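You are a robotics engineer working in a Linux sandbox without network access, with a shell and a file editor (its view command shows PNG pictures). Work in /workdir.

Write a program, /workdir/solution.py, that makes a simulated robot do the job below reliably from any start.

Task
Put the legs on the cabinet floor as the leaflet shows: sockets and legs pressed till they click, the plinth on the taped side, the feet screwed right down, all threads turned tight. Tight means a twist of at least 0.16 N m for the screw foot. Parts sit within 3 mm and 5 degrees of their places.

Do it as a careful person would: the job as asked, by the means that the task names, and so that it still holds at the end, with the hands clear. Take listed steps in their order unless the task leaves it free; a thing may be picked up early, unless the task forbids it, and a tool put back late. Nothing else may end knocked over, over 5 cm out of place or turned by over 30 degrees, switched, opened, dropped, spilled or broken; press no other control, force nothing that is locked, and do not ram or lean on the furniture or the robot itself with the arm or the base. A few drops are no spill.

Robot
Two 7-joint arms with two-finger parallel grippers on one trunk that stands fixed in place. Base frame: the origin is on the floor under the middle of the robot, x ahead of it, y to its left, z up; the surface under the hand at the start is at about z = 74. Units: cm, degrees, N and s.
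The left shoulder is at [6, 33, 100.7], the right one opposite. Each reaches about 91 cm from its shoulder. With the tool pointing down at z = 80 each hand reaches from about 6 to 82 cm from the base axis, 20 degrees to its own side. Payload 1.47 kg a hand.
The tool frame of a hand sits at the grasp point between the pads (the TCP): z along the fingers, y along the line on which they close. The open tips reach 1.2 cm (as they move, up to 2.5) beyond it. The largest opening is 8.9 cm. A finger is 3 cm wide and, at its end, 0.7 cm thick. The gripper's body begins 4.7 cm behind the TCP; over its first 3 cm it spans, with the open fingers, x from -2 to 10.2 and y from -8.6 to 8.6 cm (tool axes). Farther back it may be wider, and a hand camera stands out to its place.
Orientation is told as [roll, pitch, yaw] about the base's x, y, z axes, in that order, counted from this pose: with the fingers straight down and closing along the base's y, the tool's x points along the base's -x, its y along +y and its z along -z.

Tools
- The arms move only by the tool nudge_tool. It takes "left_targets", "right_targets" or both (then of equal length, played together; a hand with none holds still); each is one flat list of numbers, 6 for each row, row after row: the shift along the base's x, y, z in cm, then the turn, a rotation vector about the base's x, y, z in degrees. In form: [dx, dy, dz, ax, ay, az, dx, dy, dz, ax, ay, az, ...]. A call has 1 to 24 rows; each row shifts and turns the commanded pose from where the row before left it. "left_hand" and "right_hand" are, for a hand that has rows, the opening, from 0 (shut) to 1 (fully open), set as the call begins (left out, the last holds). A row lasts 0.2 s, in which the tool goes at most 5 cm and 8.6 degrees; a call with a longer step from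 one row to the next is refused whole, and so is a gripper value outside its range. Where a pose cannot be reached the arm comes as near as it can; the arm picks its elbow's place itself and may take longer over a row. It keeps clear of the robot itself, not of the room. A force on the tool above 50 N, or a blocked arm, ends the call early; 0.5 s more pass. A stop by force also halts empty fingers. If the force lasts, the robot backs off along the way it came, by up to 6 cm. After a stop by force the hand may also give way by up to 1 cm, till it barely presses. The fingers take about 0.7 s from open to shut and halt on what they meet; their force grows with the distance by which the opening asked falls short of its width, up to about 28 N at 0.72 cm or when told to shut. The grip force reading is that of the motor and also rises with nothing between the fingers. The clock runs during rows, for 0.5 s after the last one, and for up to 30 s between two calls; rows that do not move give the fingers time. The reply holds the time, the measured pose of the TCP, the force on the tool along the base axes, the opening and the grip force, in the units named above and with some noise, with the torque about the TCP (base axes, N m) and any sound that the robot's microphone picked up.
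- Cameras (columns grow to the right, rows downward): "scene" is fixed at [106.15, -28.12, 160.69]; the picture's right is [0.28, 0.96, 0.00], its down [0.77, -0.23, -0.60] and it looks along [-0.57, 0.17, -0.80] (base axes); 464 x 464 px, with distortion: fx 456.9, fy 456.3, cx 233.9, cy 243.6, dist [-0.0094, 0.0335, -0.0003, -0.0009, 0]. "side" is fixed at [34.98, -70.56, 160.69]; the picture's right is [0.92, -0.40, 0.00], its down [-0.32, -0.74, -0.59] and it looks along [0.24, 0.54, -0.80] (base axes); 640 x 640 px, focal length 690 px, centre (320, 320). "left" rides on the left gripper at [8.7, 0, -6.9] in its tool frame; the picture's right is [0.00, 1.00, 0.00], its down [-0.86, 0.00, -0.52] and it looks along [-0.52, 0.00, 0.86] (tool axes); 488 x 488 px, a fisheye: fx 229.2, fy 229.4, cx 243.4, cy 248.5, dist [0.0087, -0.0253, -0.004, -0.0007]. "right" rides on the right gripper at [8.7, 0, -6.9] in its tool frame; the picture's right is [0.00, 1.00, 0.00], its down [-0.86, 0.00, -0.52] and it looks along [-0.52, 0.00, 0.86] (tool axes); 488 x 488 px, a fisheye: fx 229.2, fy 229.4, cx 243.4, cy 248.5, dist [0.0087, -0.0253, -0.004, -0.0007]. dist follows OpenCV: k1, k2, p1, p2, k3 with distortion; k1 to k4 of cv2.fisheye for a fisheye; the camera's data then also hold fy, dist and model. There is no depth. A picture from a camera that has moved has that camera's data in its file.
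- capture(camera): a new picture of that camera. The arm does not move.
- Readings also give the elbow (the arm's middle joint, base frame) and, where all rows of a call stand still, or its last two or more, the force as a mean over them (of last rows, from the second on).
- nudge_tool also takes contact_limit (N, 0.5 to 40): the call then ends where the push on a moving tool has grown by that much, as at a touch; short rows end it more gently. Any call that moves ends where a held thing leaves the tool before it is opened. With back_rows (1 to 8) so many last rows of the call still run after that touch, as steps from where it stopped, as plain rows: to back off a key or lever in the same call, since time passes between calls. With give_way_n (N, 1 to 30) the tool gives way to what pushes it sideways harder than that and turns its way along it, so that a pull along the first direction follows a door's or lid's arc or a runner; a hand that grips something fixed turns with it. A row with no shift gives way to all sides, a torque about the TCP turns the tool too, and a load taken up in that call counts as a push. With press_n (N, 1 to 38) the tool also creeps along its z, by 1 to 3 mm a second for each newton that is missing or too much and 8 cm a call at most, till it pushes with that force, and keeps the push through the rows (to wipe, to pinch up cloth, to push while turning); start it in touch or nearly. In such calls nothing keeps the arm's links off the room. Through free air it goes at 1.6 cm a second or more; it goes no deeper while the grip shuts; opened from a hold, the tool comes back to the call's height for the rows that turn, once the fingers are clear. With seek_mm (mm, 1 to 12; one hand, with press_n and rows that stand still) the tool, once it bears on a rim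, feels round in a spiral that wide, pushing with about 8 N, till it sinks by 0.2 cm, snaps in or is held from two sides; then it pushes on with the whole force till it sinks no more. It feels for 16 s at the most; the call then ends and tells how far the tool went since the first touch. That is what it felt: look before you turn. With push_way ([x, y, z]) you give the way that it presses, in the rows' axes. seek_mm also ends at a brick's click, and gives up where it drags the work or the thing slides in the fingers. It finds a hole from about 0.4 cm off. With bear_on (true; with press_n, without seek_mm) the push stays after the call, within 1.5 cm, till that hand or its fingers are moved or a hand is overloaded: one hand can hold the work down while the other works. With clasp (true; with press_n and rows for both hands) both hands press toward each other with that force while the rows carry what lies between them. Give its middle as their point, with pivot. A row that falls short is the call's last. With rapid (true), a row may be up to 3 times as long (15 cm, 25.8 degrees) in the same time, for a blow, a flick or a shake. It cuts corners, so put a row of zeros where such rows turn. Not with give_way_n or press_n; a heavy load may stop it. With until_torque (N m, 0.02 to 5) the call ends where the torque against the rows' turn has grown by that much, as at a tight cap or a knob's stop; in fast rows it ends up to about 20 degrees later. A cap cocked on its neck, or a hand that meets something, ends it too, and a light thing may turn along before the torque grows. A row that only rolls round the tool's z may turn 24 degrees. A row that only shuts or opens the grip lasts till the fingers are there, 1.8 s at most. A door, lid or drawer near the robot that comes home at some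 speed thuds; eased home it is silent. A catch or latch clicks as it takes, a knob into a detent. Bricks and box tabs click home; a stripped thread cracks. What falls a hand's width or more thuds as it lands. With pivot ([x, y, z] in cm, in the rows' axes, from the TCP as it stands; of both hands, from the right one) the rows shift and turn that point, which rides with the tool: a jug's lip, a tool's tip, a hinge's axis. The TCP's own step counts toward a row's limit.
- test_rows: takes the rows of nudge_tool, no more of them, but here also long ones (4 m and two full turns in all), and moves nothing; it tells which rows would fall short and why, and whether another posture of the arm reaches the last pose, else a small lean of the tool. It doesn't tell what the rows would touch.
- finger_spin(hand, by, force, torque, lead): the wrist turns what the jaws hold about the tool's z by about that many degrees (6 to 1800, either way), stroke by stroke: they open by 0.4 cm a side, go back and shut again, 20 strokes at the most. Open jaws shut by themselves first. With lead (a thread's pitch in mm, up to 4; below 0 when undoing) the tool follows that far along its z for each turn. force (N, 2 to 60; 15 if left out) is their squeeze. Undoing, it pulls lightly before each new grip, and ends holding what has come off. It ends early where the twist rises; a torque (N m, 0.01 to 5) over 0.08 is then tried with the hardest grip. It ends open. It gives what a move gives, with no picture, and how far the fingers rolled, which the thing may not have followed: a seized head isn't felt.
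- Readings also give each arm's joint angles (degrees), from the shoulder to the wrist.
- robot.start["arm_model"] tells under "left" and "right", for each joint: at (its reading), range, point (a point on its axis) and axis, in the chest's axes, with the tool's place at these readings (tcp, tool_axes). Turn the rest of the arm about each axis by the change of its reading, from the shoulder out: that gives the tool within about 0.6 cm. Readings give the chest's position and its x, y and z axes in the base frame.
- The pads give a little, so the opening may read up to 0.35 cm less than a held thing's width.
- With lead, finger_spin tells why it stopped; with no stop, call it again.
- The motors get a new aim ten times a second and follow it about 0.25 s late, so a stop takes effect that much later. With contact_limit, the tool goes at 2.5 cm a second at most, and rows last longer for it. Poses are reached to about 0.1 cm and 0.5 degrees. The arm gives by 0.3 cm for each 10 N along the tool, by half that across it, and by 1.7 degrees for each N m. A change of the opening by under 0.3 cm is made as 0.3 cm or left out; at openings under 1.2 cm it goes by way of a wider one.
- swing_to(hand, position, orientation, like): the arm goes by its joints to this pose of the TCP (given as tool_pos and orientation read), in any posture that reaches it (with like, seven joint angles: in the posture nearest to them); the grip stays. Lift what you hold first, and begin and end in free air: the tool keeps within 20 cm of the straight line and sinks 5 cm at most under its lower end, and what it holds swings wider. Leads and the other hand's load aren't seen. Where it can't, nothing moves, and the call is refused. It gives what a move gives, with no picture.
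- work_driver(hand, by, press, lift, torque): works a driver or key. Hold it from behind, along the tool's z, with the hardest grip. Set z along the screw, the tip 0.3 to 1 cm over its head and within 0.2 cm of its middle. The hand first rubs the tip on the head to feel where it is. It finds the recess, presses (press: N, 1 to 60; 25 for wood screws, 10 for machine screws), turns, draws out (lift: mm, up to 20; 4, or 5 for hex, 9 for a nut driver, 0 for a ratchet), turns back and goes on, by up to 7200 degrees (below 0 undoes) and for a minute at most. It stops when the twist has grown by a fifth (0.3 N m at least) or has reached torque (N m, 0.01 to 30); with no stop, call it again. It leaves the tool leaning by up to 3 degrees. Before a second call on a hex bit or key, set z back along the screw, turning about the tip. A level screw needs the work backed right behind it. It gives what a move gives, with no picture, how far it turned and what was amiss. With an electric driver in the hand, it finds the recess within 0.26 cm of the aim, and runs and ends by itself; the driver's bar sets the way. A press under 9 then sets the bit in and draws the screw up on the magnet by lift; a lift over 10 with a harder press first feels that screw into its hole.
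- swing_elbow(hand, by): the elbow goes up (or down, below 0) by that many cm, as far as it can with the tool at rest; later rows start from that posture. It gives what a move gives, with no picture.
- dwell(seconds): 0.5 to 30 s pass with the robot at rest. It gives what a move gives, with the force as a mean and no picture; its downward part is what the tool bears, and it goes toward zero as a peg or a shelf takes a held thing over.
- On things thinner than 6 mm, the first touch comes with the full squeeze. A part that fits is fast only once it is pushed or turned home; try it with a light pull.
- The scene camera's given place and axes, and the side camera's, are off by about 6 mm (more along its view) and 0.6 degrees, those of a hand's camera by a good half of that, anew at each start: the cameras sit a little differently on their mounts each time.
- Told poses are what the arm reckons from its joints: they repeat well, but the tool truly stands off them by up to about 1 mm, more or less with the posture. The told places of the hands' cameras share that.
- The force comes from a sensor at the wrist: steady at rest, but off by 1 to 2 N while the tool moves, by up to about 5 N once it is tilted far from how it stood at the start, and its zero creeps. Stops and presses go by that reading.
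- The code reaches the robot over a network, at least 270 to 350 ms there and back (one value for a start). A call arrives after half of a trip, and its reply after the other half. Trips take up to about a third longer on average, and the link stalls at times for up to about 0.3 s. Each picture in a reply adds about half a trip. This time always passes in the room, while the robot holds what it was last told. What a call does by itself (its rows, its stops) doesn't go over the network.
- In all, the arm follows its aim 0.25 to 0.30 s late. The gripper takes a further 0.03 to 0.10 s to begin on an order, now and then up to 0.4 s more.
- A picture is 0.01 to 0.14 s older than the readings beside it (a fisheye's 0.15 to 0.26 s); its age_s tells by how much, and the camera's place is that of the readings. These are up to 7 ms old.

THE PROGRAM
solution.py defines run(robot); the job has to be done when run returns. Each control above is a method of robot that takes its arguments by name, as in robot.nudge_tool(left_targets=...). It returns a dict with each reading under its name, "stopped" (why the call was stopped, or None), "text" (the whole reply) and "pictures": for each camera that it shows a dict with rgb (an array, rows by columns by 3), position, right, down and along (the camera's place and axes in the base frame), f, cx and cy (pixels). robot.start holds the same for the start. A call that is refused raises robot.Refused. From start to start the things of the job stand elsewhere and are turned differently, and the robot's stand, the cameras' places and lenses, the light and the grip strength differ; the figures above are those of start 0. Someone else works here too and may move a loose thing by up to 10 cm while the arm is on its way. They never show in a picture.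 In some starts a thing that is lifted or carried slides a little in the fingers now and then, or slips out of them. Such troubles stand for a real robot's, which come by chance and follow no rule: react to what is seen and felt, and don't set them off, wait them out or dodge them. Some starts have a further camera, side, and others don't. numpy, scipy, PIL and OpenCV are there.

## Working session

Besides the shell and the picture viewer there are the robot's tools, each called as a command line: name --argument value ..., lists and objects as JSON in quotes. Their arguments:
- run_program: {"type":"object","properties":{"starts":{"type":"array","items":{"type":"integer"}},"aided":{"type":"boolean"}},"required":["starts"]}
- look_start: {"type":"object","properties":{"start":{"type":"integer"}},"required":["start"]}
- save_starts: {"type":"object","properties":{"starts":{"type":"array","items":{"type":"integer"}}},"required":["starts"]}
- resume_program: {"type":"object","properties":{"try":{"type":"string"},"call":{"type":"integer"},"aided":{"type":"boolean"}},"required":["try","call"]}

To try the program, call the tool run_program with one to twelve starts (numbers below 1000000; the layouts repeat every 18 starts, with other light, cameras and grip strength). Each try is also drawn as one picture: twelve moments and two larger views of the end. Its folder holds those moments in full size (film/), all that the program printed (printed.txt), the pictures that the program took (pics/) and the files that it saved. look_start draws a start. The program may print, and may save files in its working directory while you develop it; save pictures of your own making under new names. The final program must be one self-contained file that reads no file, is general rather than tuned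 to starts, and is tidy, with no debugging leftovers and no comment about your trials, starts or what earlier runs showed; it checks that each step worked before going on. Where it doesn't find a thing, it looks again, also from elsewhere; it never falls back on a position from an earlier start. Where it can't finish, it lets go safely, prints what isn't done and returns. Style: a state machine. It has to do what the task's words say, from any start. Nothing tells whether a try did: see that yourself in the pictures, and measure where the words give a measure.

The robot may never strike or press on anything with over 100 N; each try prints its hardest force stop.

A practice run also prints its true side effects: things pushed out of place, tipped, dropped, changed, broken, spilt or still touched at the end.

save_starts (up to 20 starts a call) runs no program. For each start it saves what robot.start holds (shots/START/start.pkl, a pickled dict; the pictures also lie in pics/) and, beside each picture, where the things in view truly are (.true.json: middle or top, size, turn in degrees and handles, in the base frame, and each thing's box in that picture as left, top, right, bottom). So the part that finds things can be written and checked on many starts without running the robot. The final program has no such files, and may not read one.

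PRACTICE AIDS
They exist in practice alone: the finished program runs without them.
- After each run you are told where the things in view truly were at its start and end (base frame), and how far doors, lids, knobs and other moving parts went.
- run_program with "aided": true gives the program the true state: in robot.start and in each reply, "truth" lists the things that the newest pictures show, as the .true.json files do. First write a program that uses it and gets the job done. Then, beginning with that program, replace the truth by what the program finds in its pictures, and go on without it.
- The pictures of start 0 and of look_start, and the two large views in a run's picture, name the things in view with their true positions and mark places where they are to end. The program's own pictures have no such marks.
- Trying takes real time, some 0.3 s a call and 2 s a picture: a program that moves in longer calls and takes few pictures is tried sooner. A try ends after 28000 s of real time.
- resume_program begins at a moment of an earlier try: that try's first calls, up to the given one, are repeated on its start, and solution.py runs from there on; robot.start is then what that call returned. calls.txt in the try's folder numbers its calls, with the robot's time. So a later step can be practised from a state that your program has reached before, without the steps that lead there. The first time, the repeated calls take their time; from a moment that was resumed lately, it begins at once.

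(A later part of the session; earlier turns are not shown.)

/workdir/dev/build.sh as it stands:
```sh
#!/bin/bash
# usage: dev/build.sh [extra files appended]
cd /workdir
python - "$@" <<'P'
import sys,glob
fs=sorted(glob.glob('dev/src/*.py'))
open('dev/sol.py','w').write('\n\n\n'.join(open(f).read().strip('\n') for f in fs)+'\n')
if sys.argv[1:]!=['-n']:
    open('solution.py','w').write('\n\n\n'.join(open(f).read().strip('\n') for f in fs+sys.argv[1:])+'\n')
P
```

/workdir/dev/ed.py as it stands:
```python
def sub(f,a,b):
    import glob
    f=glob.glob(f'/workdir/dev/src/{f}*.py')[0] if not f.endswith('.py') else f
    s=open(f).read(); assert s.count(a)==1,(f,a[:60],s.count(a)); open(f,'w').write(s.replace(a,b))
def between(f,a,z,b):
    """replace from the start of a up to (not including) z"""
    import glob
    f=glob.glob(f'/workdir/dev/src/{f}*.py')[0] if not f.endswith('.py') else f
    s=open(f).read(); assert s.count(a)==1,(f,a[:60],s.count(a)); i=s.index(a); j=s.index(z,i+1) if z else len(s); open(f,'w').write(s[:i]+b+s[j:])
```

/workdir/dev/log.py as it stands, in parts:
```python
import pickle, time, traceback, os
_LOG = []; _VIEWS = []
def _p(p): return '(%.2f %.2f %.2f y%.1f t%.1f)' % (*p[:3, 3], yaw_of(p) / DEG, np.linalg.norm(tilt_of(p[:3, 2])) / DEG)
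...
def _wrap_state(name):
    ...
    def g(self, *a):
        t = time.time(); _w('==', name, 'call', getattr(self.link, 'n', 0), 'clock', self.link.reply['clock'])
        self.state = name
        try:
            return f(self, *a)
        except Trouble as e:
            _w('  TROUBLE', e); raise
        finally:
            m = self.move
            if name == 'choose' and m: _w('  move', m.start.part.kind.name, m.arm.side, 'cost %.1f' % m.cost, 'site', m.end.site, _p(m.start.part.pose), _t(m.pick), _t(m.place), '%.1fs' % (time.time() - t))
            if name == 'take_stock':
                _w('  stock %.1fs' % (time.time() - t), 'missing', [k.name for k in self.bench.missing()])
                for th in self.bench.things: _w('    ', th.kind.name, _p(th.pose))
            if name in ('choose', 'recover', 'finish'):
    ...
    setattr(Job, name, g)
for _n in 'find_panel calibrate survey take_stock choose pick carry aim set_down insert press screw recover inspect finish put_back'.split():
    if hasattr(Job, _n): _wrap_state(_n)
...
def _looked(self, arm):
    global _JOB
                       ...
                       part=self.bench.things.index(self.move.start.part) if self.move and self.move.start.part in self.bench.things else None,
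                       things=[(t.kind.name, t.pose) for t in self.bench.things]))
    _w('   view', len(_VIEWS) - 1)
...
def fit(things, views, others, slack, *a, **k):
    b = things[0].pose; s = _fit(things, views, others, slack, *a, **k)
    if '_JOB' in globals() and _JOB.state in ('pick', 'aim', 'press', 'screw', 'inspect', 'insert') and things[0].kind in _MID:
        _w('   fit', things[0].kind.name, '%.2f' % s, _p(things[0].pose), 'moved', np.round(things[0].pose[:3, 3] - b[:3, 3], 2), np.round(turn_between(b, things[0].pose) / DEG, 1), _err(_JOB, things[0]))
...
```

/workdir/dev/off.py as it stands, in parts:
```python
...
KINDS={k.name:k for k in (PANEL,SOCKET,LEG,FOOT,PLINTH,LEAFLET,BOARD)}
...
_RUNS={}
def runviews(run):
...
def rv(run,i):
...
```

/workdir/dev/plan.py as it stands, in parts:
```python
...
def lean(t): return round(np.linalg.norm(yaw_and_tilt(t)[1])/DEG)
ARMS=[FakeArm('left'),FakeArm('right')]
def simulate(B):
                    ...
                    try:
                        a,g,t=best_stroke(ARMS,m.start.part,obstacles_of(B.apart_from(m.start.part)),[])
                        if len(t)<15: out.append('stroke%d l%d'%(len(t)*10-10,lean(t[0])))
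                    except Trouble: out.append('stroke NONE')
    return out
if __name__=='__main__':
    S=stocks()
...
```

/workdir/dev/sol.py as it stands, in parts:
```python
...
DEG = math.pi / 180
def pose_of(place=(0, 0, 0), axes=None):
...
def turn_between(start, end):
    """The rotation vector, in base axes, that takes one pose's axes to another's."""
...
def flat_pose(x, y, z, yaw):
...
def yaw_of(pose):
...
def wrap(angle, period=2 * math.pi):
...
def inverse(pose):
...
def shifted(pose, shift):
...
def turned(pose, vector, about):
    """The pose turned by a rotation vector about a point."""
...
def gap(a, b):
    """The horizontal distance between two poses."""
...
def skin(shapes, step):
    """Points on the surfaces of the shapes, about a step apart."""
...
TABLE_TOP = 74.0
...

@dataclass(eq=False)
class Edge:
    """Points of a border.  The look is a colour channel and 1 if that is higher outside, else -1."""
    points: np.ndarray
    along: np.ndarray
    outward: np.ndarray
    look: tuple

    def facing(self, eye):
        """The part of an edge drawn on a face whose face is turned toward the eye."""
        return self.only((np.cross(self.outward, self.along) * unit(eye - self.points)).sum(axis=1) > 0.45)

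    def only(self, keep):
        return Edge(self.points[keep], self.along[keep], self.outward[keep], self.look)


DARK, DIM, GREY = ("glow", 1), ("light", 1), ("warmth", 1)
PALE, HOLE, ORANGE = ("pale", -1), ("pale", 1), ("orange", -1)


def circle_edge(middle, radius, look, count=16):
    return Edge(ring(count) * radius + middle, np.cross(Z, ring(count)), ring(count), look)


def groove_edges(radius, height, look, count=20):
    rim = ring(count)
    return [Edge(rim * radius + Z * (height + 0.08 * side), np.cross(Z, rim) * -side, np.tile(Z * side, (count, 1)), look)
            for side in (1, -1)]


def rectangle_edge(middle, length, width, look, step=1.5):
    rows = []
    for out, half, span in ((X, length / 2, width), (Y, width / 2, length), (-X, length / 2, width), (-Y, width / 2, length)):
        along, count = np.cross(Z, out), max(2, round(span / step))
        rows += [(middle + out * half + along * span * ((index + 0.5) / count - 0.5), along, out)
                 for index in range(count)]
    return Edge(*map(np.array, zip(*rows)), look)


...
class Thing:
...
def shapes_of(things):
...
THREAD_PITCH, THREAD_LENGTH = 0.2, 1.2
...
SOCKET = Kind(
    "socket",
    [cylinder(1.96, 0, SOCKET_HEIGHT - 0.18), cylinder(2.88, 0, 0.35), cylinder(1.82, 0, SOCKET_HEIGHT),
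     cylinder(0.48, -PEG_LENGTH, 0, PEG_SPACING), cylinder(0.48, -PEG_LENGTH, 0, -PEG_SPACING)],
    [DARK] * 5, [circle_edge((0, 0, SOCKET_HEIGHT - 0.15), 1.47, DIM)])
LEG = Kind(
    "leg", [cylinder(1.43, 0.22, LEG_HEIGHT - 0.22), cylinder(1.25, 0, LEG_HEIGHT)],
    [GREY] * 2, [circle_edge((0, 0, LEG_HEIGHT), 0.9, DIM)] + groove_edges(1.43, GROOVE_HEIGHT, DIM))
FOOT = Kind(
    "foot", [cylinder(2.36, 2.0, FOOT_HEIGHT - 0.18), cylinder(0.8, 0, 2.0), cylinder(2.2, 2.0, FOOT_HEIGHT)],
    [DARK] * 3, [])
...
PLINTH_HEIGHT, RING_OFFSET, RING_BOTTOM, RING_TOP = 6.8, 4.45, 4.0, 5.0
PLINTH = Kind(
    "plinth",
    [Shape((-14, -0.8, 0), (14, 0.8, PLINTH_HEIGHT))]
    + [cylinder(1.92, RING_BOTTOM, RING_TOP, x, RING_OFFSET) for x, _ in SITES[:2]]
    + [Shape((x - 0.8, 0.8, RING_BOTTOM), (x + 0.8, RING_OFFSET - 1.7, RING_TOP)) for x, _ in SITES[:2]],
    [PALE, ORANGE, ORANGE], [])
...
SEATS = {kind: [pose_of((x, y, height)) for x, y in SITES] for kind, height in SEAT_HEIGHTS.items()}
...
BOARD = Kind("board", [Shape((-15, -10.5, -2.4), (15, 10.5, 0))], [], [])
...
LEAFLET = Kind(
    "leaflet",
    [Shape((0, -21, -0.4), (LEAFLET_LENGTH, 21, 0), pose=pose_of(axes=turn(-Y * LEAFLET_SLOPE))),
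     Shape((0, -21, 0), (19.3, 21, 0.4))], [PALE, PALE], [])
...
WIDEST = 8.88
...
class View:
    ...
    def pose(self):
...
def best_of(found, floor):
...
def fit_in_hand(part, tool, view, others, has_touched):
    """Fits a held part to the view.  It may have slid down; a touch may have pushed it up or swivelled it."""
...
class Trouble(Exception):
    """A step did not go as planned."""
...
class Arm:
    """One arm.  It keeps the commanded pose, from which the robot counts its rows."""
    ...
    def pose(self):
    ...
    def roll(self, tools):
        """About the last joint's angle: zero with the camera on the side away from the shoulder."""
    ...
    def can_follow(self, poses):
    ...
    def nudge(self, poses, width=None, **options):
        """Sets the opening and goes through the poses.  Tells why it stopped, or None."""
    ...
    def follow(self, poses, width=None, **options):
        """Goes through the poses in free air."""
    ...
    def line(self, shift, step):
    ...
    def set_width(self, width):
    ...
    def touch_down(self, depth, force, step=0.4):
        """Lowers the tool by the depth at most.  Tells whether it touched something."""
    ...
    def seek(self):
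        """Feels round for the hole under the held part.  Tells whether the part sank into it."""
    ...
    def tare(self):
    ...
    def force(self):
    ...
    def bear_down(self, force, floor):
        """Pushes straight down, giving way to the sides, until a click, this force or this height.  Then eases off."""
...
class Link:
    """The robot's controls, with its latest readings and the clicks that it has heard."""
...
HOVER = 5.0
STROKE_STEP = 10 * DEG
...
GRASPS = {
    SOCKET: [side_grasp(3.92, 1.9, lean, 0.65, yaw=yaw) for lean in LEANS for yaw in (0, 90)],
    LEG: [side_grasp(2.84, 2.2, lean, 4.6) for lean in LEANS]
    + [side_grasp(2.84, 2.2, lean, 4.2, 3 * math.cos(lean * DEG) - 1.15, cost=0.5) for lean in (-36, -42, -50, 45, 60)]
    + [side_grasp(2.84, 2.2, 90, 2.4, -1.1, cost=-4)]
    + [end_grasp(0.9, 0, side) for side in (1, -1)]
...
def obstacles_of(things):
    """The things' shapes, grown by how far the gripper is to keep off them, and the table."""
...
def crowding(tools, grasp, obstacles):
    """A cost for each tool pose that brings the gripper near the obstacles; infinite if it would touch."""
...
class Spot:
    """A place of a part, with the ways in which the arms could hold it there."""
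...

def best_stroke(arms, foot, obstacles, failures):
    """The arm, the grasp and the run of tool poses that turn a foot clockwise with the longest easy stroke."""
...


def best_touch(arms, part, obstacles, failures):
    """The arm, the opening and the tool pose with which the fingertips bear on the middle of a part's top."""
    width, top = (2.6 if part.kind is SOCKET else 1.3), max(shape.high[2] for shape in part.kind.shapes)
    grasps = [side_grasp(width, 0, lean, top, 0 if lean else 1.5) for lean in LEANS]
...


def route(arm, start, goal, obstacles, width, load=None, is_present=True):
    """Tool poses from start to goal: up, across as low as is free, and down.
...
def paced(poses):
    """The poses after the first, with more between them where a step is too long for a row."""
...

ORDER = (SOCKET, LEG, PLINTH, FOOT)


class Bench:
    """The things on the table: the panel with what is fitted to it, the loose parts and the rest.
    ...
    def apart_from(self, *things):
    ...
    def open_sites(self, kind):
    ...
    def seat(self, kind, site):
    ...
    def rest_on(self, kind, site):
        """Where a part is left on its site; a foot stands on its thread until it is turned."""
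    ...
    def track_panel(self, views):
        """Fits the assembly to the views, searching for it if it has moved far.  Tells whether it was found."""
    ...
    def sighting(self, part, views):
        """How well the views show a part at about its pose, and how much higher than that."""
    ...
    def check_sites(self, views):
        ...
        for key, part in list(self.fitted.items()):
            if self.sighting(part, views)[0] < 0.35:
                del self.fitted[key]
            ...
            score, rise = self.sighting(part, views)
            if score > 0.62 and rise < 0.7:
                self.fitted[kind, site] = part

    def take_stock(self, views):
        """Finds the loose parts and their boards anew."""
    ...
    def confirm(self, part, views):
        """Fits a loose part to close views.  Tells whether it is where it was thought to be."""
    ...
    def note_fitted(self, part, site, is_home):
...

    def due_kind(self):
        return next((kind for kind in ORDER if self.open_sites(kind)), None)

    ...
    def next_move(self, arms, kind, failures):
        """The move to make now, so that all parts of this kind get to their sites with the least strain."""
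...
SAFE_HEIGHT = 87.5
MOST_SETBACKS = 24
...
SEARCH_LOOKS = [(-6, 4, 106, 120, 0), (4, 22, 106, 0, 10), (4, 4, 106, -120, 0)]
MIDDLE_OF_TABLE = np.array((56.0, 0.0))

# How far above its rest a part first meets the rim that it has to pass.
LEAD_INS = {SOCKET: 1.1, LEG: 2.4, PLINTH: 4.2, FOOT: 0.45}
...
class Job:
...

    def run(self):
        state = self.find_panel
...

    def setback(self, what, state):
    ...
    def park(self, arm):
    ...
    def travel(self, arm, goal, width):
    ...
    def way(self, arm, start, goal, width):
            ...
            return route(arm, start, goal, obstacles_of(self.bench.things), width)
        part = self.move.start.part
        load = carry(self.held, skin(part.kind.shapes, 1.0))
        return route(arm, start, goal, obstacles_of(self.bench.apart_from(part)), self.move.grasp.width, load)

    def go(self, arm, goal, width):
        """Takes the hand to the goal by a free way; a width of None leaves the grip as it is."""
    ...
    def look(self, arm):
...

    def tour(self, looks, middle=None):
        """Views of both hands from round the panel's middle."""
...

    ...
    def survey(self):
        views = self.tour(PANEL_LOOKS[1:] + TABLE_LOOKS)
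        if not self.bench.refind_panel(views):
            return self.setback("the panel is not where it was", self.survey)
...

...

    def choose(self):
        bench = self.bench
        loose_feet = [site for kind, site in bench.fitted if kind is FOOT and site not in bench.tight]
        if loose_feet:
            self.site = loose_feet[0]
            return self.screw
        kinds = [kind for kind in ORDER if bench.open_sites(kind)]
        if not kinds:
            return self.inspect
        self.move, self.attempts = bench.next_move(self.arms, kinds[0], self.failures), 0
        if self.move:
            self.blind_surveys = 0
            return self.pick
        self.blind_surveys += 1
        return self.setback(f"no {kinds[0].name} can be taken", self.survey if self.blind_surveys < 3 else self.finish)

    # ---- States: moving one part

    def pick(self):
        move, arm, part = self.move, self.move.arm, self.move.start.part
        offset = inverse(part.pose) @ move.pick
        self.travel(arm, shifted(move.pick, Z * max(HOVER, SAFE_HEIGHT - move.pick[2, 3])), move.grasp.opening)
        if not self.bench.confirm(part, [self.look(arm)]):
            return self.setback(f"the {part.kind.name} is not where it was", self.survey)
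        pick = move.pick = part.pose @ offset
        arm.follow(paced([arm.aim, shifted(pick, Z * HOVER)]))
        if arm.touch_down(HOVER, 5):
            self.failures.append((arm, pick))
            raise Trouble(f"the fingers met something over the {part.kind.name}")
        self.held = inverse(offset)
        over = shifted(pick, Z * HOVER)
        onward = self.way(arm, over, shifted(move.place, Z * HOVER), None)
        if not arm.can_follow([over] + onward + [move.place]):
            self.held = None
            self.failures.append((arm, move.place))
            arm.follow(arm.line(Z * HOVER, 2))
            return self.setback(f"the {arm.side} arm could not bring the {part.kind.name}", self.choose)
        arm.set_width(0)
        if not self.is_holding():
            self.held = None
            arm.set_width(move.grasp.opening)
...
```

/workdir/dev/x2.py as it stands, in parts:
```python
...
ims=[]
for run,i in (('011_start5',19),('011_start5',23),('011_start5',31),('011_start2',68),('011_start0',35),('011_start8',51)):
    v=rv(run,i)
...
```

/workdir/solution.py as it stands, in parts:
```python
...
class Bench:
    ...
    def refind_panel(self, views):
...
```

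```bash
cd /workdir/dev; python - <<'E'
from ed import *
sub('60','width, top = (2.6 if part.kind is SOCKET else 1.3), max(shape.high[2] for shape in part.kind.shapes)','width, top = {SOCKET: 2.6, LEG: 1.3}.get(part.kind, 0), max(shape.high[2] for shape in part.kind.shapes)')
between('60','def best_stroke','def best_touch','''@dataclass(eq=False)
class Turning:
    """One arm turns a foot clockwise, in strokes that begin with the tool at this pose in the foot's frame."""
    arm: Arm
    grasp: Grasp
    foot: Thing
    start: np.ndarray
    stroke: float
    angle: float = 0.0
    total: float = 0.0
    is_snug: bool = False

    def arc(self, end, step, sink=0.0):
        """Tool poses from the present angle round the foot to another, sinking on the way."""
        parts = np.linspace(0, 1, max(1, math.ceil(abs(end - self.angle) / step)) + 1)[1:]
        return [self.foot.pose @ flat_pose(0, 0, -sink * part ** 0.5, -self.angle - (end - self.angle) * part) @ self.start
                for part in parts]


def best_turning(arms, foot, obstacles, failures):
    """The way to turn a foot with the longest easy stroke."""
    spot, found = Spot(foot, obstacles, failures), []
    for arm, (index, grasp) in itertools.product(arms, enumerate(GRASPS[FOOT])):
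        tools, strain = spot.tools[index], spot.strain(arm)[index]
        if carry(grasp.tool, grasp.fingers)[:, 2].min() > 1.5 or grasp.cost > 2.9 or np.isfinite(strain).sum() < 6:
            continue
        order = np.argsort(-arm.roll(tools))
        tools, costs = tools[order], (strain + crowding(tools, grasp, obstacles))[order]
        for first, last in itertools.combinations(range(len(tools)), 2):
            found.append((12 * math.log(last - first) - costs[first:last + 1].max() - grasp.cost,
                          (arm, grasp, foot, inverse(foot.pose) @ tools[first], (last - first) * STROKE_STEP)))
    best = best_of(found, -np.inf)
    if not best:
        raise Trouble("neither hand can turn a foot")
    return Turning(*best)


''')
sub('70','''                self.fitted[kind, site] = part

''','''                self.fitted[kind, site] = Thing(kind, shifted(part.pose, Z * min(rise, 0) * (kind is FOOT)))

''')
sub('70','''    def due_kind(self):''','''    def loosen(self, key, rise):
        """Notes that a fitted part stands too high on its site, so that it is to be taken and fitted anew."""
        part = self.fitted.pop(key)
        part.pose = shifted(part.pose, Z * rise)
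        self.loose.append(part)

    def due_kind(self):''')
between('80','# How far above its rest','    def run(self)','''FINAL_LOOKS = [(-6, 16, 95, 110, 0), (6, 16, 95, -110, 0), (0, 0, 93, 0, 20)]
MIDDLE_OF_TABLE = np.array((56.0, 0.0))

# How far above its rest a part first meets the rim that it has to pass, and how far it may slide while pushed.
LEAD_INS = {SOCKET: 1.1, LEG: 2.4, PLINTH: 4.2, FOOT: 0.45}
SLIDES = {SOCKET: 1.6, LEG: 0.5, PLINTH: 0.5, FOOT: 0.5}
PUSHES = {SOCKET: 40, LEG: 40, PLINTH: 8, FOOT: 25}
CLICKING = (SOCKET, LEG)
SEATED = 0.25

# What is tried in turn where a part meets the rim: turns of a socket in degrees; shifts and turns of the plinth.
SOCKET_TRIES = (0, 0, 5, -5)
PLINTH_TRIES = [(0, 0, 0), (0.25, 0, 0), (-0.25, 0, 0), (0, 0.25, 0), (0, -0.25, 0), (0, 0, 1.4), (0, 0, -1.4),
                (0.35, 0.3, 0), (-0.35, 0.3, 0), (0.35, -0.3, 0), (-0.35, -0.3, 0)]

# Twists of a foot in N m: it runs free below the first, is tight from the second, and at its stop from the third.
FREE_TWIST, TIGHT_TWIST, STOP_TWIST = 0.12, 0.2, 0.36


class Job:
    """Each state is a method that does one step and gives the next state."""

    def __init__(self, robot):
        self.link = Link(robot)
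        self.arms = [Arm(self.link, side) for side in ("left", "right")]
        self.bench = Bench()
        self.parked, self.gauged = set(), set()
        self.failures = []
        self.setbacks = self.attempts = self.blind_surveys = self.clicks_before = 0
        self.move = self.held = self.origin = self.goal = self.key = self.turning = None

''')
sub('80','''MIDDLE_OF_TABLE = np.array((56.0, 0.0))

FINAL_LOOKS''','FINAL_LOOKS')
sub('80','''        part = self.move.start.part
        load = carry(self.held, skin(part.kind.shapes, 1.0))
        return route(arm, start, goal, obstacles_of(self.bench.apart_from(part)), self.move.grasp.width, load)''','''        load = carry(self.held, skin(self.move.part.kind.shapes, 1.0))
        return route(arm, start, goal, obstacles_of(self.bench.apart_from(self.move.part)), self.move.grasp.width, load)''')
sub('80','''    def tour(self''','''    def follow_panel(self, view):
        """Finds the panel in the view.  Gives its motion since it was last seen."""
        before = self.bench.panel.pose
        if not self.bench.track_panel([view]):
            raise Trouble("the panel is not where it was")
        return self.bench.panel.pose @ inverse(before)

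    def tour(self''')
sub('80','self.bench.refind_panel(views)','self.bench.track_panel(views)')
between('80','    def choose(self)',None,'''    def choose(self):
        bench = self.bench
        self.key = next((key for key in bench.fitted if key not in bench.home), None)
        if self.key:
            return self.reach_foot if self.key[0] is FOOT else self.press
        kind = bench.due_kind()
        if not kind:
            return self.inspect
        self.move, self.attempts = bench.next_move(self.arms, kind, self.failures), 0
        if self.move:
            self.blind_surveys = 0
            return self.pick
        self.blind_surveys += 1
        return self.setback(f"no {kind.name} can be taken", self.survey if self.blind_surveys < 3 else self.finish)

    # ---- Holding a part

    def is_holding(self):
        return self.held is not None and abs(self.move.arm.width - self.move.grasp.width) < 0.3

    def check_hold(self):
        if not self.is_holding():
            raise Trouble(f"the {self.move.part.kind.name} is not in the fingers")

    def over(self, tool):
        return shifted(tool, Z * max(HOVER, LEAD_INS[self.move.part.kind] + 2.2))

    def height(self):
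        """How far the held part is above its place."""
        return self.move.arm.pose[2, 3] - self.move.place[2, 3]

    def has_clicked(self):
        return self.link.clicks > self.clicks_before

    def lift_off(self):
        """Lifts the held part a little.  If something holds it back, puts it down again and tells so."""
        arm, low = self.move.arm, self.move.arm.aim
        rise = arm.line(Z * 1.4, 0.5)
        arm.follow(rise + rise[-1:] * 2)
        if arm.force[2] > -3.3:
            return True
        arm.follow(arm.line(low[:3, 3] - arm.aim[:3, 3], 0.5))
        return False

    def lower(self, depth):
        self.move.arm.touch_down(depth, 2.5, 0.15)
        self.let_go()

    def let_go(self):
        arm = self.move.arm
        self.held = None
        arm.set_width(self.move.grasp.opening)
        arm.follow(arm.line(Z * HOVER, 1.7))

    # ---- States: moving one part

    def pick(self):
        move, arm, part, bench = self.move, self.move.arm, self.move.part, self.bench
        offset = inverse(part.pose) @ move.pick
        self.travel(arm, shifted(move.pick, Z * max(HOVER, SAFE_HEIGHT - move.pick[2, 3])), move.grasp.opening)
        if not bench.confirm(part, [self.look(arm)]):
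            return self.setback(f"the {part.kind.name} is not where it was", self.survey)
        move.pick = part.pose @ offset
        arm.follow(paced([arm.aim, shifted(move.pick, Z * HOVER)]))
        if arm.touch_down(HOVER, 5):
            self.failures.append((arm, move.pick))
            raise Trouble(f"the fingers met something over the {part.kind.name}")
        self.held, self.origin = inverse(offset), part.pose
        self.goal = inverse(bench.panel.pose) @ move.place @ self.held
        onward = self.way(arm, self.over(move.pick), self.over(move.place), None)
        if not arm.can_follow([self.over(move.pick)] + onward + [move.place]):
            self.failures.append((arm, move.place))
            self.let_go()
            return self.setback(f"the {arm.side} arm could not bring the {part.kind.name}", self.choose)
        arm.tare()
        arm.set_width(0)
        if not (self.is_holding() and self.lift_off()):
            self.failures.append((arm, move.pick))
            self.let_go()
            return self.setback(f"the fingers could not take the {part.kind.name}", self.survey)
        arm.follow(arm.line(Z * 1.2, 0.6) + paced([shifted(arm.aim, Z * 1.2), self.over(move.pick)]))
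        return self.carry

    def carry(self):
        self.go(self.move.arm, self.over(self.move.place), None)
        return self.aim

    def aim(self):
        """Sees how the part sits in the fingers and where the panel is, and corrects the place by both."""
        move, arm, part, bench = self.move, self.move.arm, self.move.part, self.bench
        view = self.look(arm)
        self.check_hold()
        part.pose = arm.pose @ self.held
        fit_in_hand(part, arm.pose, view, shapes_of(bench.apart_from(part)), self.attempts > 0)
        self.held = inverse(arm.pose) @ part.pose
        self.follow_panel(view)
        twist = flat_pose(0, 0, 0, SOCKET_TRIES[self.attempts] * DEG * (part.kind is SOCKET))
        move.place = bench.panel.pose @ self.goal @ twist @ inverse(self.held)
        if gap(move.place, arm.aim) > 1.5:
            return self.carry
        return self.set_down if move.end.site is None else self.insert

    def set_down(self):
        move, arm = self.move, self.move.arm
        arm.follow(paced([arm.aim, self.over(move.place), shifted(move.place, Z * 1.2)]))
        move.part.pose = move.place @ self.held
        self.lower(1.8)
        return self.choose

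    def insert(self):
        """Lowers the part onto its site, feeling round for the way in where it meets the rim."""
        move, arm, kind = self.move, self.move.arm, self.move.part.kind
        above = shifted(move.place, Z * (LEAD_INS[kind] + 1.0))
        self.clicks_before = self.link.clicks
        arm.follow(paced([arm.aim, self.over(move.place), above]) + [above] * 2)
        arm.tare()
        is_in = self.feel_for_legs() if kind is PLINTH else self.feel_for_hole(LEAD_INS[kind])
        self.check_hold()
        return self.push_home if is_in or self.has_clicked() else self.retry

    def feel_for_hole(self, lead_in):
        arm = self.move.arm
        if not arm.touch_down(lead_in + 2.0, 6, 0.25) or not self.is_holding():
            return False
        return self.height() < 0.55 * lead_in or arm.seek() or self.height() < 0.55 * lead_in

    def feel_for_legs(self):
        """Lowers the plinth lightly, at one small offset after another, until both rings pass the legs' tops."""
        move, arm, lead_in = self.move, self.move.arm, LEAD_INS[PLINTH]
        rings = move.place @ self.held @ pose_of(Y * RING_OFFSET)
        for x, y, yaw in PLINTH_TRIES:
            place = rings @ flat_pose(x, y, 0, yaw * DEG) @ inverse(rings) @ move.place
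            clear = max(self.height() + 0.5 * (x or y or yaw or 0 != 0), lead_in + 0.4)
            arm.follow(paced([arm.aim, shifted(arm.aim, Z * (clear - self.height())), shifted(place, Z * clear)]))
            arm.touch_down(clear - lead_in + 1.3, 3, 0.13)
            if self.height() < lead_in - 1.0:
                arm.touch_down(lead_in, 7, 0.25)
                return True
        return False

    def push_home(self):
        move, arm, kind = self.move, self.move.arm, self.move.part.kind
        if kind is not FOOT and not self.has_clicked():
            arm.bear_down(PUSHES[kind], move.place[2, 3] - SLIDES[kind])
        if kind in CLICKING and not self.has_clicked() and (kind is SOCKET or self.height() > 1.2):
            return self.retry
        is_home = self.has_clicked() if kind in CLICKING else kind is PLINTH and abs(self.height()) < SEATED
        self.bench.note_fitted(move.part, move.end.site, is_home)
        self.let_go()
        return self.choose

    def retry(self):
        move, arm = self.move, self.move.arm
        self.check_hold()
        if not self.lift_off():
            self.bench.note_fitted(move.part, move.end.site, False)
            self.let_go()
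            return self.choose
        arm.follow(arm.line(Z * (self.over(move.place)[2, 3] - arm.aim[2, 3]), 1.0))
        self.attempts += 1
        return self.setback(f"the {move.part.kind.name} missed its place",
                            self.aim if self.attempts < len(SOCKET_TRIES) else self.put_back)

    def put_back(self):
        """Sets the held part down where it was taken or, failing that, where it is."""
        move, arm = self.move, self.move.arm
        self.failures.append((arm, move.place))
        try:
            if self.lift_off():
                self.go(arm, self.over(self.origin @ inverse(self.held)), None)
        except Trouble as trouble:
            print("It cannot be taken back:", trouble)
        self.lower(arm.aim[2, 3] - TABLE_TOP)
        return self.survey if self.setbacks < MOST_SETBACKS else self.finish

    def press(self):
        """Presses a fitted part home with the fingertips on its top, and so gauges its height."""
        bench, (kind, _), part = self.bench, self.key, self.bench.fitted[self.key]
        arm, width, tool = best_touch(self.arms, part, obstacles_of(bench.apart_from(part)), self.failures)
        self.travel(arm, shifted(tool, Z * (HOVER + LEAD_INS[kind])), width)
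        tool = self.follow_panel(self.look(arm)) @ tool
        self.clicks_before, start = self.link.clicks, LEAD_INS[kind] + 1.0
        arm.follow(paced([arm.aim, shifted(tool, Z * start)]) + [shifted(tool, Z * start)] * 2)
        arm.tare()
        if not arm.touch_down(start + 0.8, 3, 0.2):
            del bench.fitted[self.key]
            raise Trouble(f"the {kind.name} is not on its site")
        arm.bear_down(PUSHES[kind], tool[2, 3] - 0.8)
        rise = arm.pose[2, 3] - tool[2, 3]
        arm.follow(arm.line(Z * HOVER, 1.7))
        if self.has_clicked() or rise < SEATED:
            bench.home.add(self.key)
            self.gauged.add(self.key)
            return self.choose
        if kind is not FOOT:
            bench.loosen(self.key, rise)
        return self.setback(f"the {kind.name} does not go home", self.choose)

    # ---- States: screwing a foot down

    def thread_left(self):
        return self.turning.foot.pose[2, 3] - self.bench.seat(*self.key)[2, 3]

    def reach_foot(self):
        bench, foot = self.bench, self.bench.fitted[self.key]
        turning = self.turning = best_turning(self.arms, foot, obstacles_of(bench.apart_from(foot)), self.failures)
        arm = turning.arm
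        self.travel(arm, shifted(foot.pose @ turning.start, Z * HOVER), turning.grasp.opening)
        self.follow_panel(self.look(arm))
        arm.follow(paced([arm.aim, shifted(foot.pose @ turning.start, Z * HOVER)]))
        if arm.touch_down(HOVER, 5):
            raise Trouble("the fingers met something over the foot")
        while turning.stroke > 60 * DEG and not arm.can_follow(turning.arc(turning.stroke, STROKE_STEP)):
            turning.stroke -= 2 * STROKE_STEP
        turning.is_snug = self.thread_left() < 0.15
        return self.grip_foot

    def grip_foot(self):
        turning, arm = self.turning, self.turning.arm
        if turning.total > 2 * math.pi * (THREAD_LENGTH / THREAD_PITCH + 2):
            raise Trouble("a foot does not get tight")
        arm.tare()
        arm.set_width(0)
        if abs(arm.width - turning.grasp.width) > 0.3:
            raise Trouble("the foot is not in the fingers")
        return self.tighten if turning.is_snug else self.stroke

    def stroke(self):
        """Turns the foot with a light push, following it down its thread, until the stroke ends or the twist rises."""
        turning, arm, start = self.turning, self.turning.arm, self.turning.arm.aim
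        sink = min(max(self.thread_left(), 0), turning.stroke / (2 * math.pi) * THREAD_PITCH)
        stop = arm.nudge(turning.arc(turning.stroke, 8 * DEG, sink + 0.1), until_torque=0.15)
        turning.angle = min(turning.stroke, (0.2 - turn_between(start, arm.aim)[2]) % (2 * math.pi) - 0.2)
        turning.foot.pose = shifted(turning.foot.pose, -Z * sink * turning.angle / turning.stroke)
        turning.is_snug = bool(stop)
        return self.tighten if stop else self.return_stroke

    def tighten(self):
        """Turns on in small steps until the foot is at its stop, or is tight and takes the panel along."""
        turning, arm, twists = self.turning, self.turning.arm, []
        while turning.is_snug and turning.angle < turning.stroke + 6 * DEG:
            turning.angle += 1.5 * DEG
            arm.follow([turned(arm.aim, -Z * 1.5 * DEG, turning.foot.pose[:3, 3])] * 3)
            twists.append(arm.twist)
            if twists[-1] > STOP_TWIST or (len(twists) > 24 and min(twists[-24:]) > TIGHT_TWIST):
                return self.leave_foot
            turning.is_snug = len(twists) < 6 or max(twists[-4:]) > FREE_TWIST
        return self.return_stroke

    def return_stroke(self):
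        turning, arm = self.turning, self.turning.arm
        is_upright = arm.aim[2, 2] < -0.999
        arm.follow([arm.aim] * 2 + turning.arc(0, (20 if is_upright else 8) * DEG), turning.grasp.opening, rapid=is_upright)
        turning.total, turning.angle = turning.total + turning.angle, 0.0
        return self.grip_foot

    def leave_foot(self):
        """Lets go of the tight foot.  It is gauged unless it has been turned down the whole of its thread."""
        turning, arm = self.turning, self.turning.arm
        arm.set_width(turning.grasp.opening)
        arm.follow(arm.line(Z * HOVER, 1.7))
        turning.foot.pose = self.bench.seat(*self.key)
        if (turning.total + turning.angle) / (2 * math.pi) * THREAD_PITCH < THREAD_LENGTH - 0.15:
            return self.press
        self.bench.home.add(self.key)
        return self.choose

    # ---- States: setbacks and the end

    def recover(self):
        for arm in self.arms:
            arm.aim = arm.pose
        if self.is_holding():
            return self.put_back
        self.held = None
        for arm in self.arms:
            if arm not in self.parked:
                arm.set_width(min(WIDEST, arm.width + 1.2))
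                arm.follow(arm.line(Z * max(1.0, 93 - arm.aim[2, 3]), 2))
        return self.survey if self.bench.panel else self.find_panel

    def inspect(self):
        """Looks whether every part is on its site, and whether the feet and the plinth are right down."""
        bench, views = self.bench, self.tour(FINAL_LOOKS)
        if not bench.track_panel(views):
            return self.setback("the panel is not where it was", self.survey)
        for key, part in bench.fitted.items():
            score, rise = bench.sighting(part, views)
            if score < GONE:
                return self.setback(f"a {part.kind.name} is not on its site", self.survey)
            if part.kind not in CLICKING and rise > SEATED and key not in self.gauged:
                bench.home.discard(key)
        return self.setback("a part stands too high", self.choose) if bench.undone() else self.finish

    def finish(self):
        try:
            if self.is_holding():
                return self.put_back()
            self.held = None
            for arm in self.arms:
                self.park(arm)
        except (Trouble, self.link.robot.Refused) as trouble:
            print("The hands could not be cleared:", trouble)
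        undone = self.bench.undone()
        print("Not fitted home: " + ", ".join(undone) if undone else "The job is done.")
        return None


def run(robot):
    Job(robot).run()
''')
sub('80','clear = max(self.height() + 0.5 * (x or y or yaw or 0 != 0), lead_in + 0.4)','clear = min(max(self.height(), lead_in) + 0.5, lead_in + 1.6)')
sub('70','ORDER = (SOCKET, LEG, PLINTH, FOOT)\n','ORDER = (SOCKET, LEG, PLINTH, FOOT)\nGONE, THERE = 0.3, 0.62\n')
sub('70','[0] < 0.35:','[0] < GONE:')
sub('70','if score > 0.62 and rise','if score > THERE and rise')
sub('plan.py','''a,g,t=best_stroke(ARMS,m.start.part,obstacles_of(B.apart_from(m.start.part)),[])
                        if len(t)<15: out.append('stroke%d l%d'%(len(t)*10-10,lean(t[0])))''','''t=best_turning(ARMS,m.start.part,obstacles_of(B.apart_from(m.start.part)),[])
                        if t.stroke<2.5 or t.stroke>4.9: out.append('stroke%d l%d'%(t.stroke/DEG+.5,lean(t.start)))''')
sub('log.py',"'find_panel calibrate survey take_stock choose pick carry aim set_down insert press screw recover inspect finish put_back'","'find_panel calibrate survey take_stock choose pick carry aim set_down insert push_home retry press reach_foot tighten leave_foot recover inspect finish put_back'")
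sub('log.py',"('pick', 'aim', 'press', 'screw', 'inspect', 'insert')","('pick', 'aim', 'press', 'reach_foot', 'inspect', 'insert')")
sub('log.py',"""        self.state = name
""","""        self.state = name
        if (self.link.reply['clock'] > CAP or self.setbacks > 11) and name != 'finish': print('CAPPED'); self.setbacks = 99; return self.finish
""")
sub('log.py',"_LOG = []","CAP = 2700; _LOG = []")
sub('log.py',"""things=[(t.kind.name, t.pose) for t in self.bench.things]))""","""things=[(t.kind.name, t.pose) for t in self.bench.things], fitted=[(k.name, s, (k, s) in self.bench.home) for k, s in self.bench.fitted]))""")
E
./build.sh -n; python -m pyflakes sol.py 2>&1 | head; cat > x6.py <<'E'
"""re-run surveys of old runs offline: panel tracking, site checks"""
from off import *
import off,time
def bench_from(d):
    B=Bench(); T=[Thing(KINDS[n],p.copy()) for n,p in d['things']]; B.panel=T[0]
    for t in T[1:]:
        if t.kind is LEAFLET: B.leaflet=t
        elif t.kind is BOARD: B.boards[B.boards.index(None)]=t
        else:
            s=[i for i in range(len(SEATS[t.kind])) if gap(B.seat(t.kind,i),t.pose)<0.05 and t.pose[2,3]-B.seat(t.kind,i)[2,3]<1.25]
            if s and B.leaflet is None: B.fitted[t.kind,s[0]]=t; B.home.add((t.kind,s[0]))
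            else: B.loose.append(t)
    return B
def surveys(run):
    L,_=runviews(run); out=[]; i=0
    while i<len(L):
        if L[i]['tag']=='survey':
            j=i
            while j<len(L) and j<i+14 and L[j]['tag']=='survey': j+=1
            out.append(range(i,j)); i=j
        else: i+=1
    return out
if __name__=='__main__':
  for a in sys.argv[1:]:
    s,k=a.split(':'); run='011_start'+s; r=surveys(run)[int(k)]; V=[rv(run,i) for i in r]; B=bench_from(V[0].d); b=B.panel.pose; t=time.time()
    ok=B.track_panel(V); T=[x for v in V for x in v.d['truth'] if 'panel' in x['name']][-1]
    print(a,ok,'moved %.1f %.0f'%(gap(b,B.panel.pose),np.linalg.norm(turn_between(b,B.panel.pose))/DEG),'err',np.round(B.panel.pose[:2,3]-T['centre'][:2],1),'%.0f'%(wrap(yaw_of(B.panel.pose)-T['yaw']*DEG)/DEG),'%.0fs'%(time.time()-t),
      ' '.join('%s%d:%.2f/%.1f'%(k[0].name[0],k[1],*B.sighting(p,V)) for k,p in B.fitted.items()),'| open',' '.join('%s%d:%.2f/%.1f'%(k.name[0],i,*B.sighting(Thing(k,B.rest_on(k,i)),V)) for k in [B.due_kind()] for i in B.open_sites(k)),flush=True)
    off._RUNS.clear()
E
export OMP_NUM_THREADS=1 OPENBLAS_NUM_THREADS=1; python x6.py 0:0 2:2 4:0 11:0 16:0 17:0 > v/p1.txt & python x6.py 8:1 5:0 13:0 9:1 14:9 1:1 > v/p2.txt; wait; cat v/p1.txt v/p2.txt
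```

```text
python3.13: No module named pyflakes
0:0 True moved 3.5 17 err [-0.1 -0.1] 0 19s s0:0.67/0.1 s1:0.66/0.0 s2:0.75/0.0 s3:0.75/0.1 l2:0.83/0.1 l0:0.49/0.2 l3:0.75/0.1 l1:0.76/0.1 p0:0.74/-0.0 f0:0.81/0.0 | open f1:0.21/0.3 f2:0.14/0.1 f3:0.13/-0.4
2:2 True moved 1.7 9 err [0.1 0. ] 0 18s s3:0.69/0.0 s2:0.72/0.0 s0:0.74/0.1 s1:0.73/0.0 l1:0.74/0.0 l3:0.77/-0.1 l0:0.75/0.0 l2:0.64/0.2 p0:0.74/-0.0 f2:0.89/0.0 | open f0:0.11/0.2 f1:0.13/0.2 f3:0.10/0.4
4:0 True moved 3.3 16 err [-0.  -0.1] -0 18s s2:0.74/0.2 s3:0.74/0.0 s1:0.74/0.0 s0:0.78/0.0 l2:0.64/0.4 l3:0.86/-0.0 l0:0.80/0.0 l1:0.81/0.0 p0:0.78/-0.0 f2:0.93/0.2 | open f0:0.13/-0.2 f1:0.16/0.4 f3:0.08/0.3
11:0 True moved 2.4 11 err [ 0.1 -0. ] -0 18s s3:0.74/-0.0 s2:0.73/0.1 s1:0.69/-0.0 s0:0.72/-0.0 l2:0.66/0.3 l1:0.71/0.0 l3:0.74/-0.0 l0:0.77/-0.0 p0:0.76/-0.1 f2:0.93/0.1 | open f0:0.09/-0.1 f1:0.10/-0.4 f3:0.06/0.2
16:0 True moved 1.7 15 err [-0.  -0.1] 0 18s s2:0.72/0.2 s3:0.74/0.0 s1:0.73/0.0 s0:0.80/0.0 l1:0.80/-0.0 l2:0.64/-0.3 l0:0.80/-0.0 l3:0.78/0.0 p0:0.76/-0.1 f2:0.88/0.1 | open f0:0.10/0.3 f1:0.10/0.1 f3:0.08/0.2
17:0 True moved 1.3 6 err [-0.  0.] -0 20s s3:0.76/0.0 s2:0.73/-0.0 s0:0.59/0.0 s1:0.63/-0.0 l0:0.73/0.0 l1:0.87/-0.0 l2:0.62/0.2 l3:0.65/0.2 p0:0.81/-0.0 f2:0.77/-0.1 f3:0.94/-0.0 | open f0:0.18/0.3 f1:0.09/0.2
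8:1 True moved 0.1 0 err [-0.1  0. ] 0 18s s0:0.68/0.0 s3:0.75/0.0 s1:0.70/0.1 s2:0.02/-0.1 l0:0.70/-0.0 l3:0.82/-0.0 l1:0.78/0.1 l2:0.08/-0.3 p0:0.69/-0.1 | open f0:0.17/0.3 f1:0.17/0.3 f2:0.05/-0.0 f3:0.17/0.4
5:0 True moved 0.0 0 err [0.  0.2] 1 3s s3:0.72/-0.0 s1:0.84/0.5 s0:0.76/-0.0 s2:0.91/-0.0 l0:0.77/-0.0 l3:0.82/-0.0 | open l1:0.21/-0.0 l2:0.22/-0.2
13:0 True moved 0.1 0 err [0. 0.] -0 3s s1:0.88/-0.0 s3:0.72/-0.0 s2:0.73/0.0 s0:0.73/0.1 l2:0.70/-0.0 l3:0.79/-0.1 l0:0.76/0.0 | open l1:0.20/-0.2
9:1 True moved 0.0 0 err [-0.  -0.1] 0 3s s2:0.74/0.1 s0:0.73/0.0 s3:0.75/0.0 s1:0.75/0.0 l3:0.82/0.0 l0:0.78/0.0 l2:0.76/0.0 l1:0.78/-0.1 | open p0:0.16/-0.1
14:9 True moved 0.0 0 err [-0.  0.] -0 1s s3:0.89/0.0 | open s0:0.03/0.0 s1:0.02/0.2 s2:0.91/1.1
1:1 True moved 0.1 0 err [-0.  -0.1] 0 1s s3:0.89/0.0 | open s0:0.03/0.1 s1:0.03/0.2 s2:0.02/-0.1
```

```bash
cd /workdir; ls; wc -l dev/src/*.py; cat dev/build.sh
```

```text
dev
pics
runs
shots
solution.py
start0
  184 dev/src/10_geometry.py
  163 dev/src/20_models.py
  280 dev/src/30_camera.py
  282 dev/src/40_finding.py
  216 dev/src/50_arms.py
  234 dev/src/60_planning.py
  156 dev/src/70_bench.py
  462 dev/src/80_job.py
 1977 total
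#!/bin/bash
# usage: dev/build.sh [extra files appended]
cd /workdir
python - "$@" <<'P'
import sys,glob
fs=sorted(glob.glob('dev/src/*.py'))
open('dev/sol.py','w').write('\n\n\n'.join(open(f).read().strip('\n') for f in fs)+'\n')
if sys.argv[1:]!=['-n']:
    open('solution.py','w').write('\n\n\n'.join(open(f).read().strip('\n') for f in fs+sys.argv[1:])+'\n')
P
```

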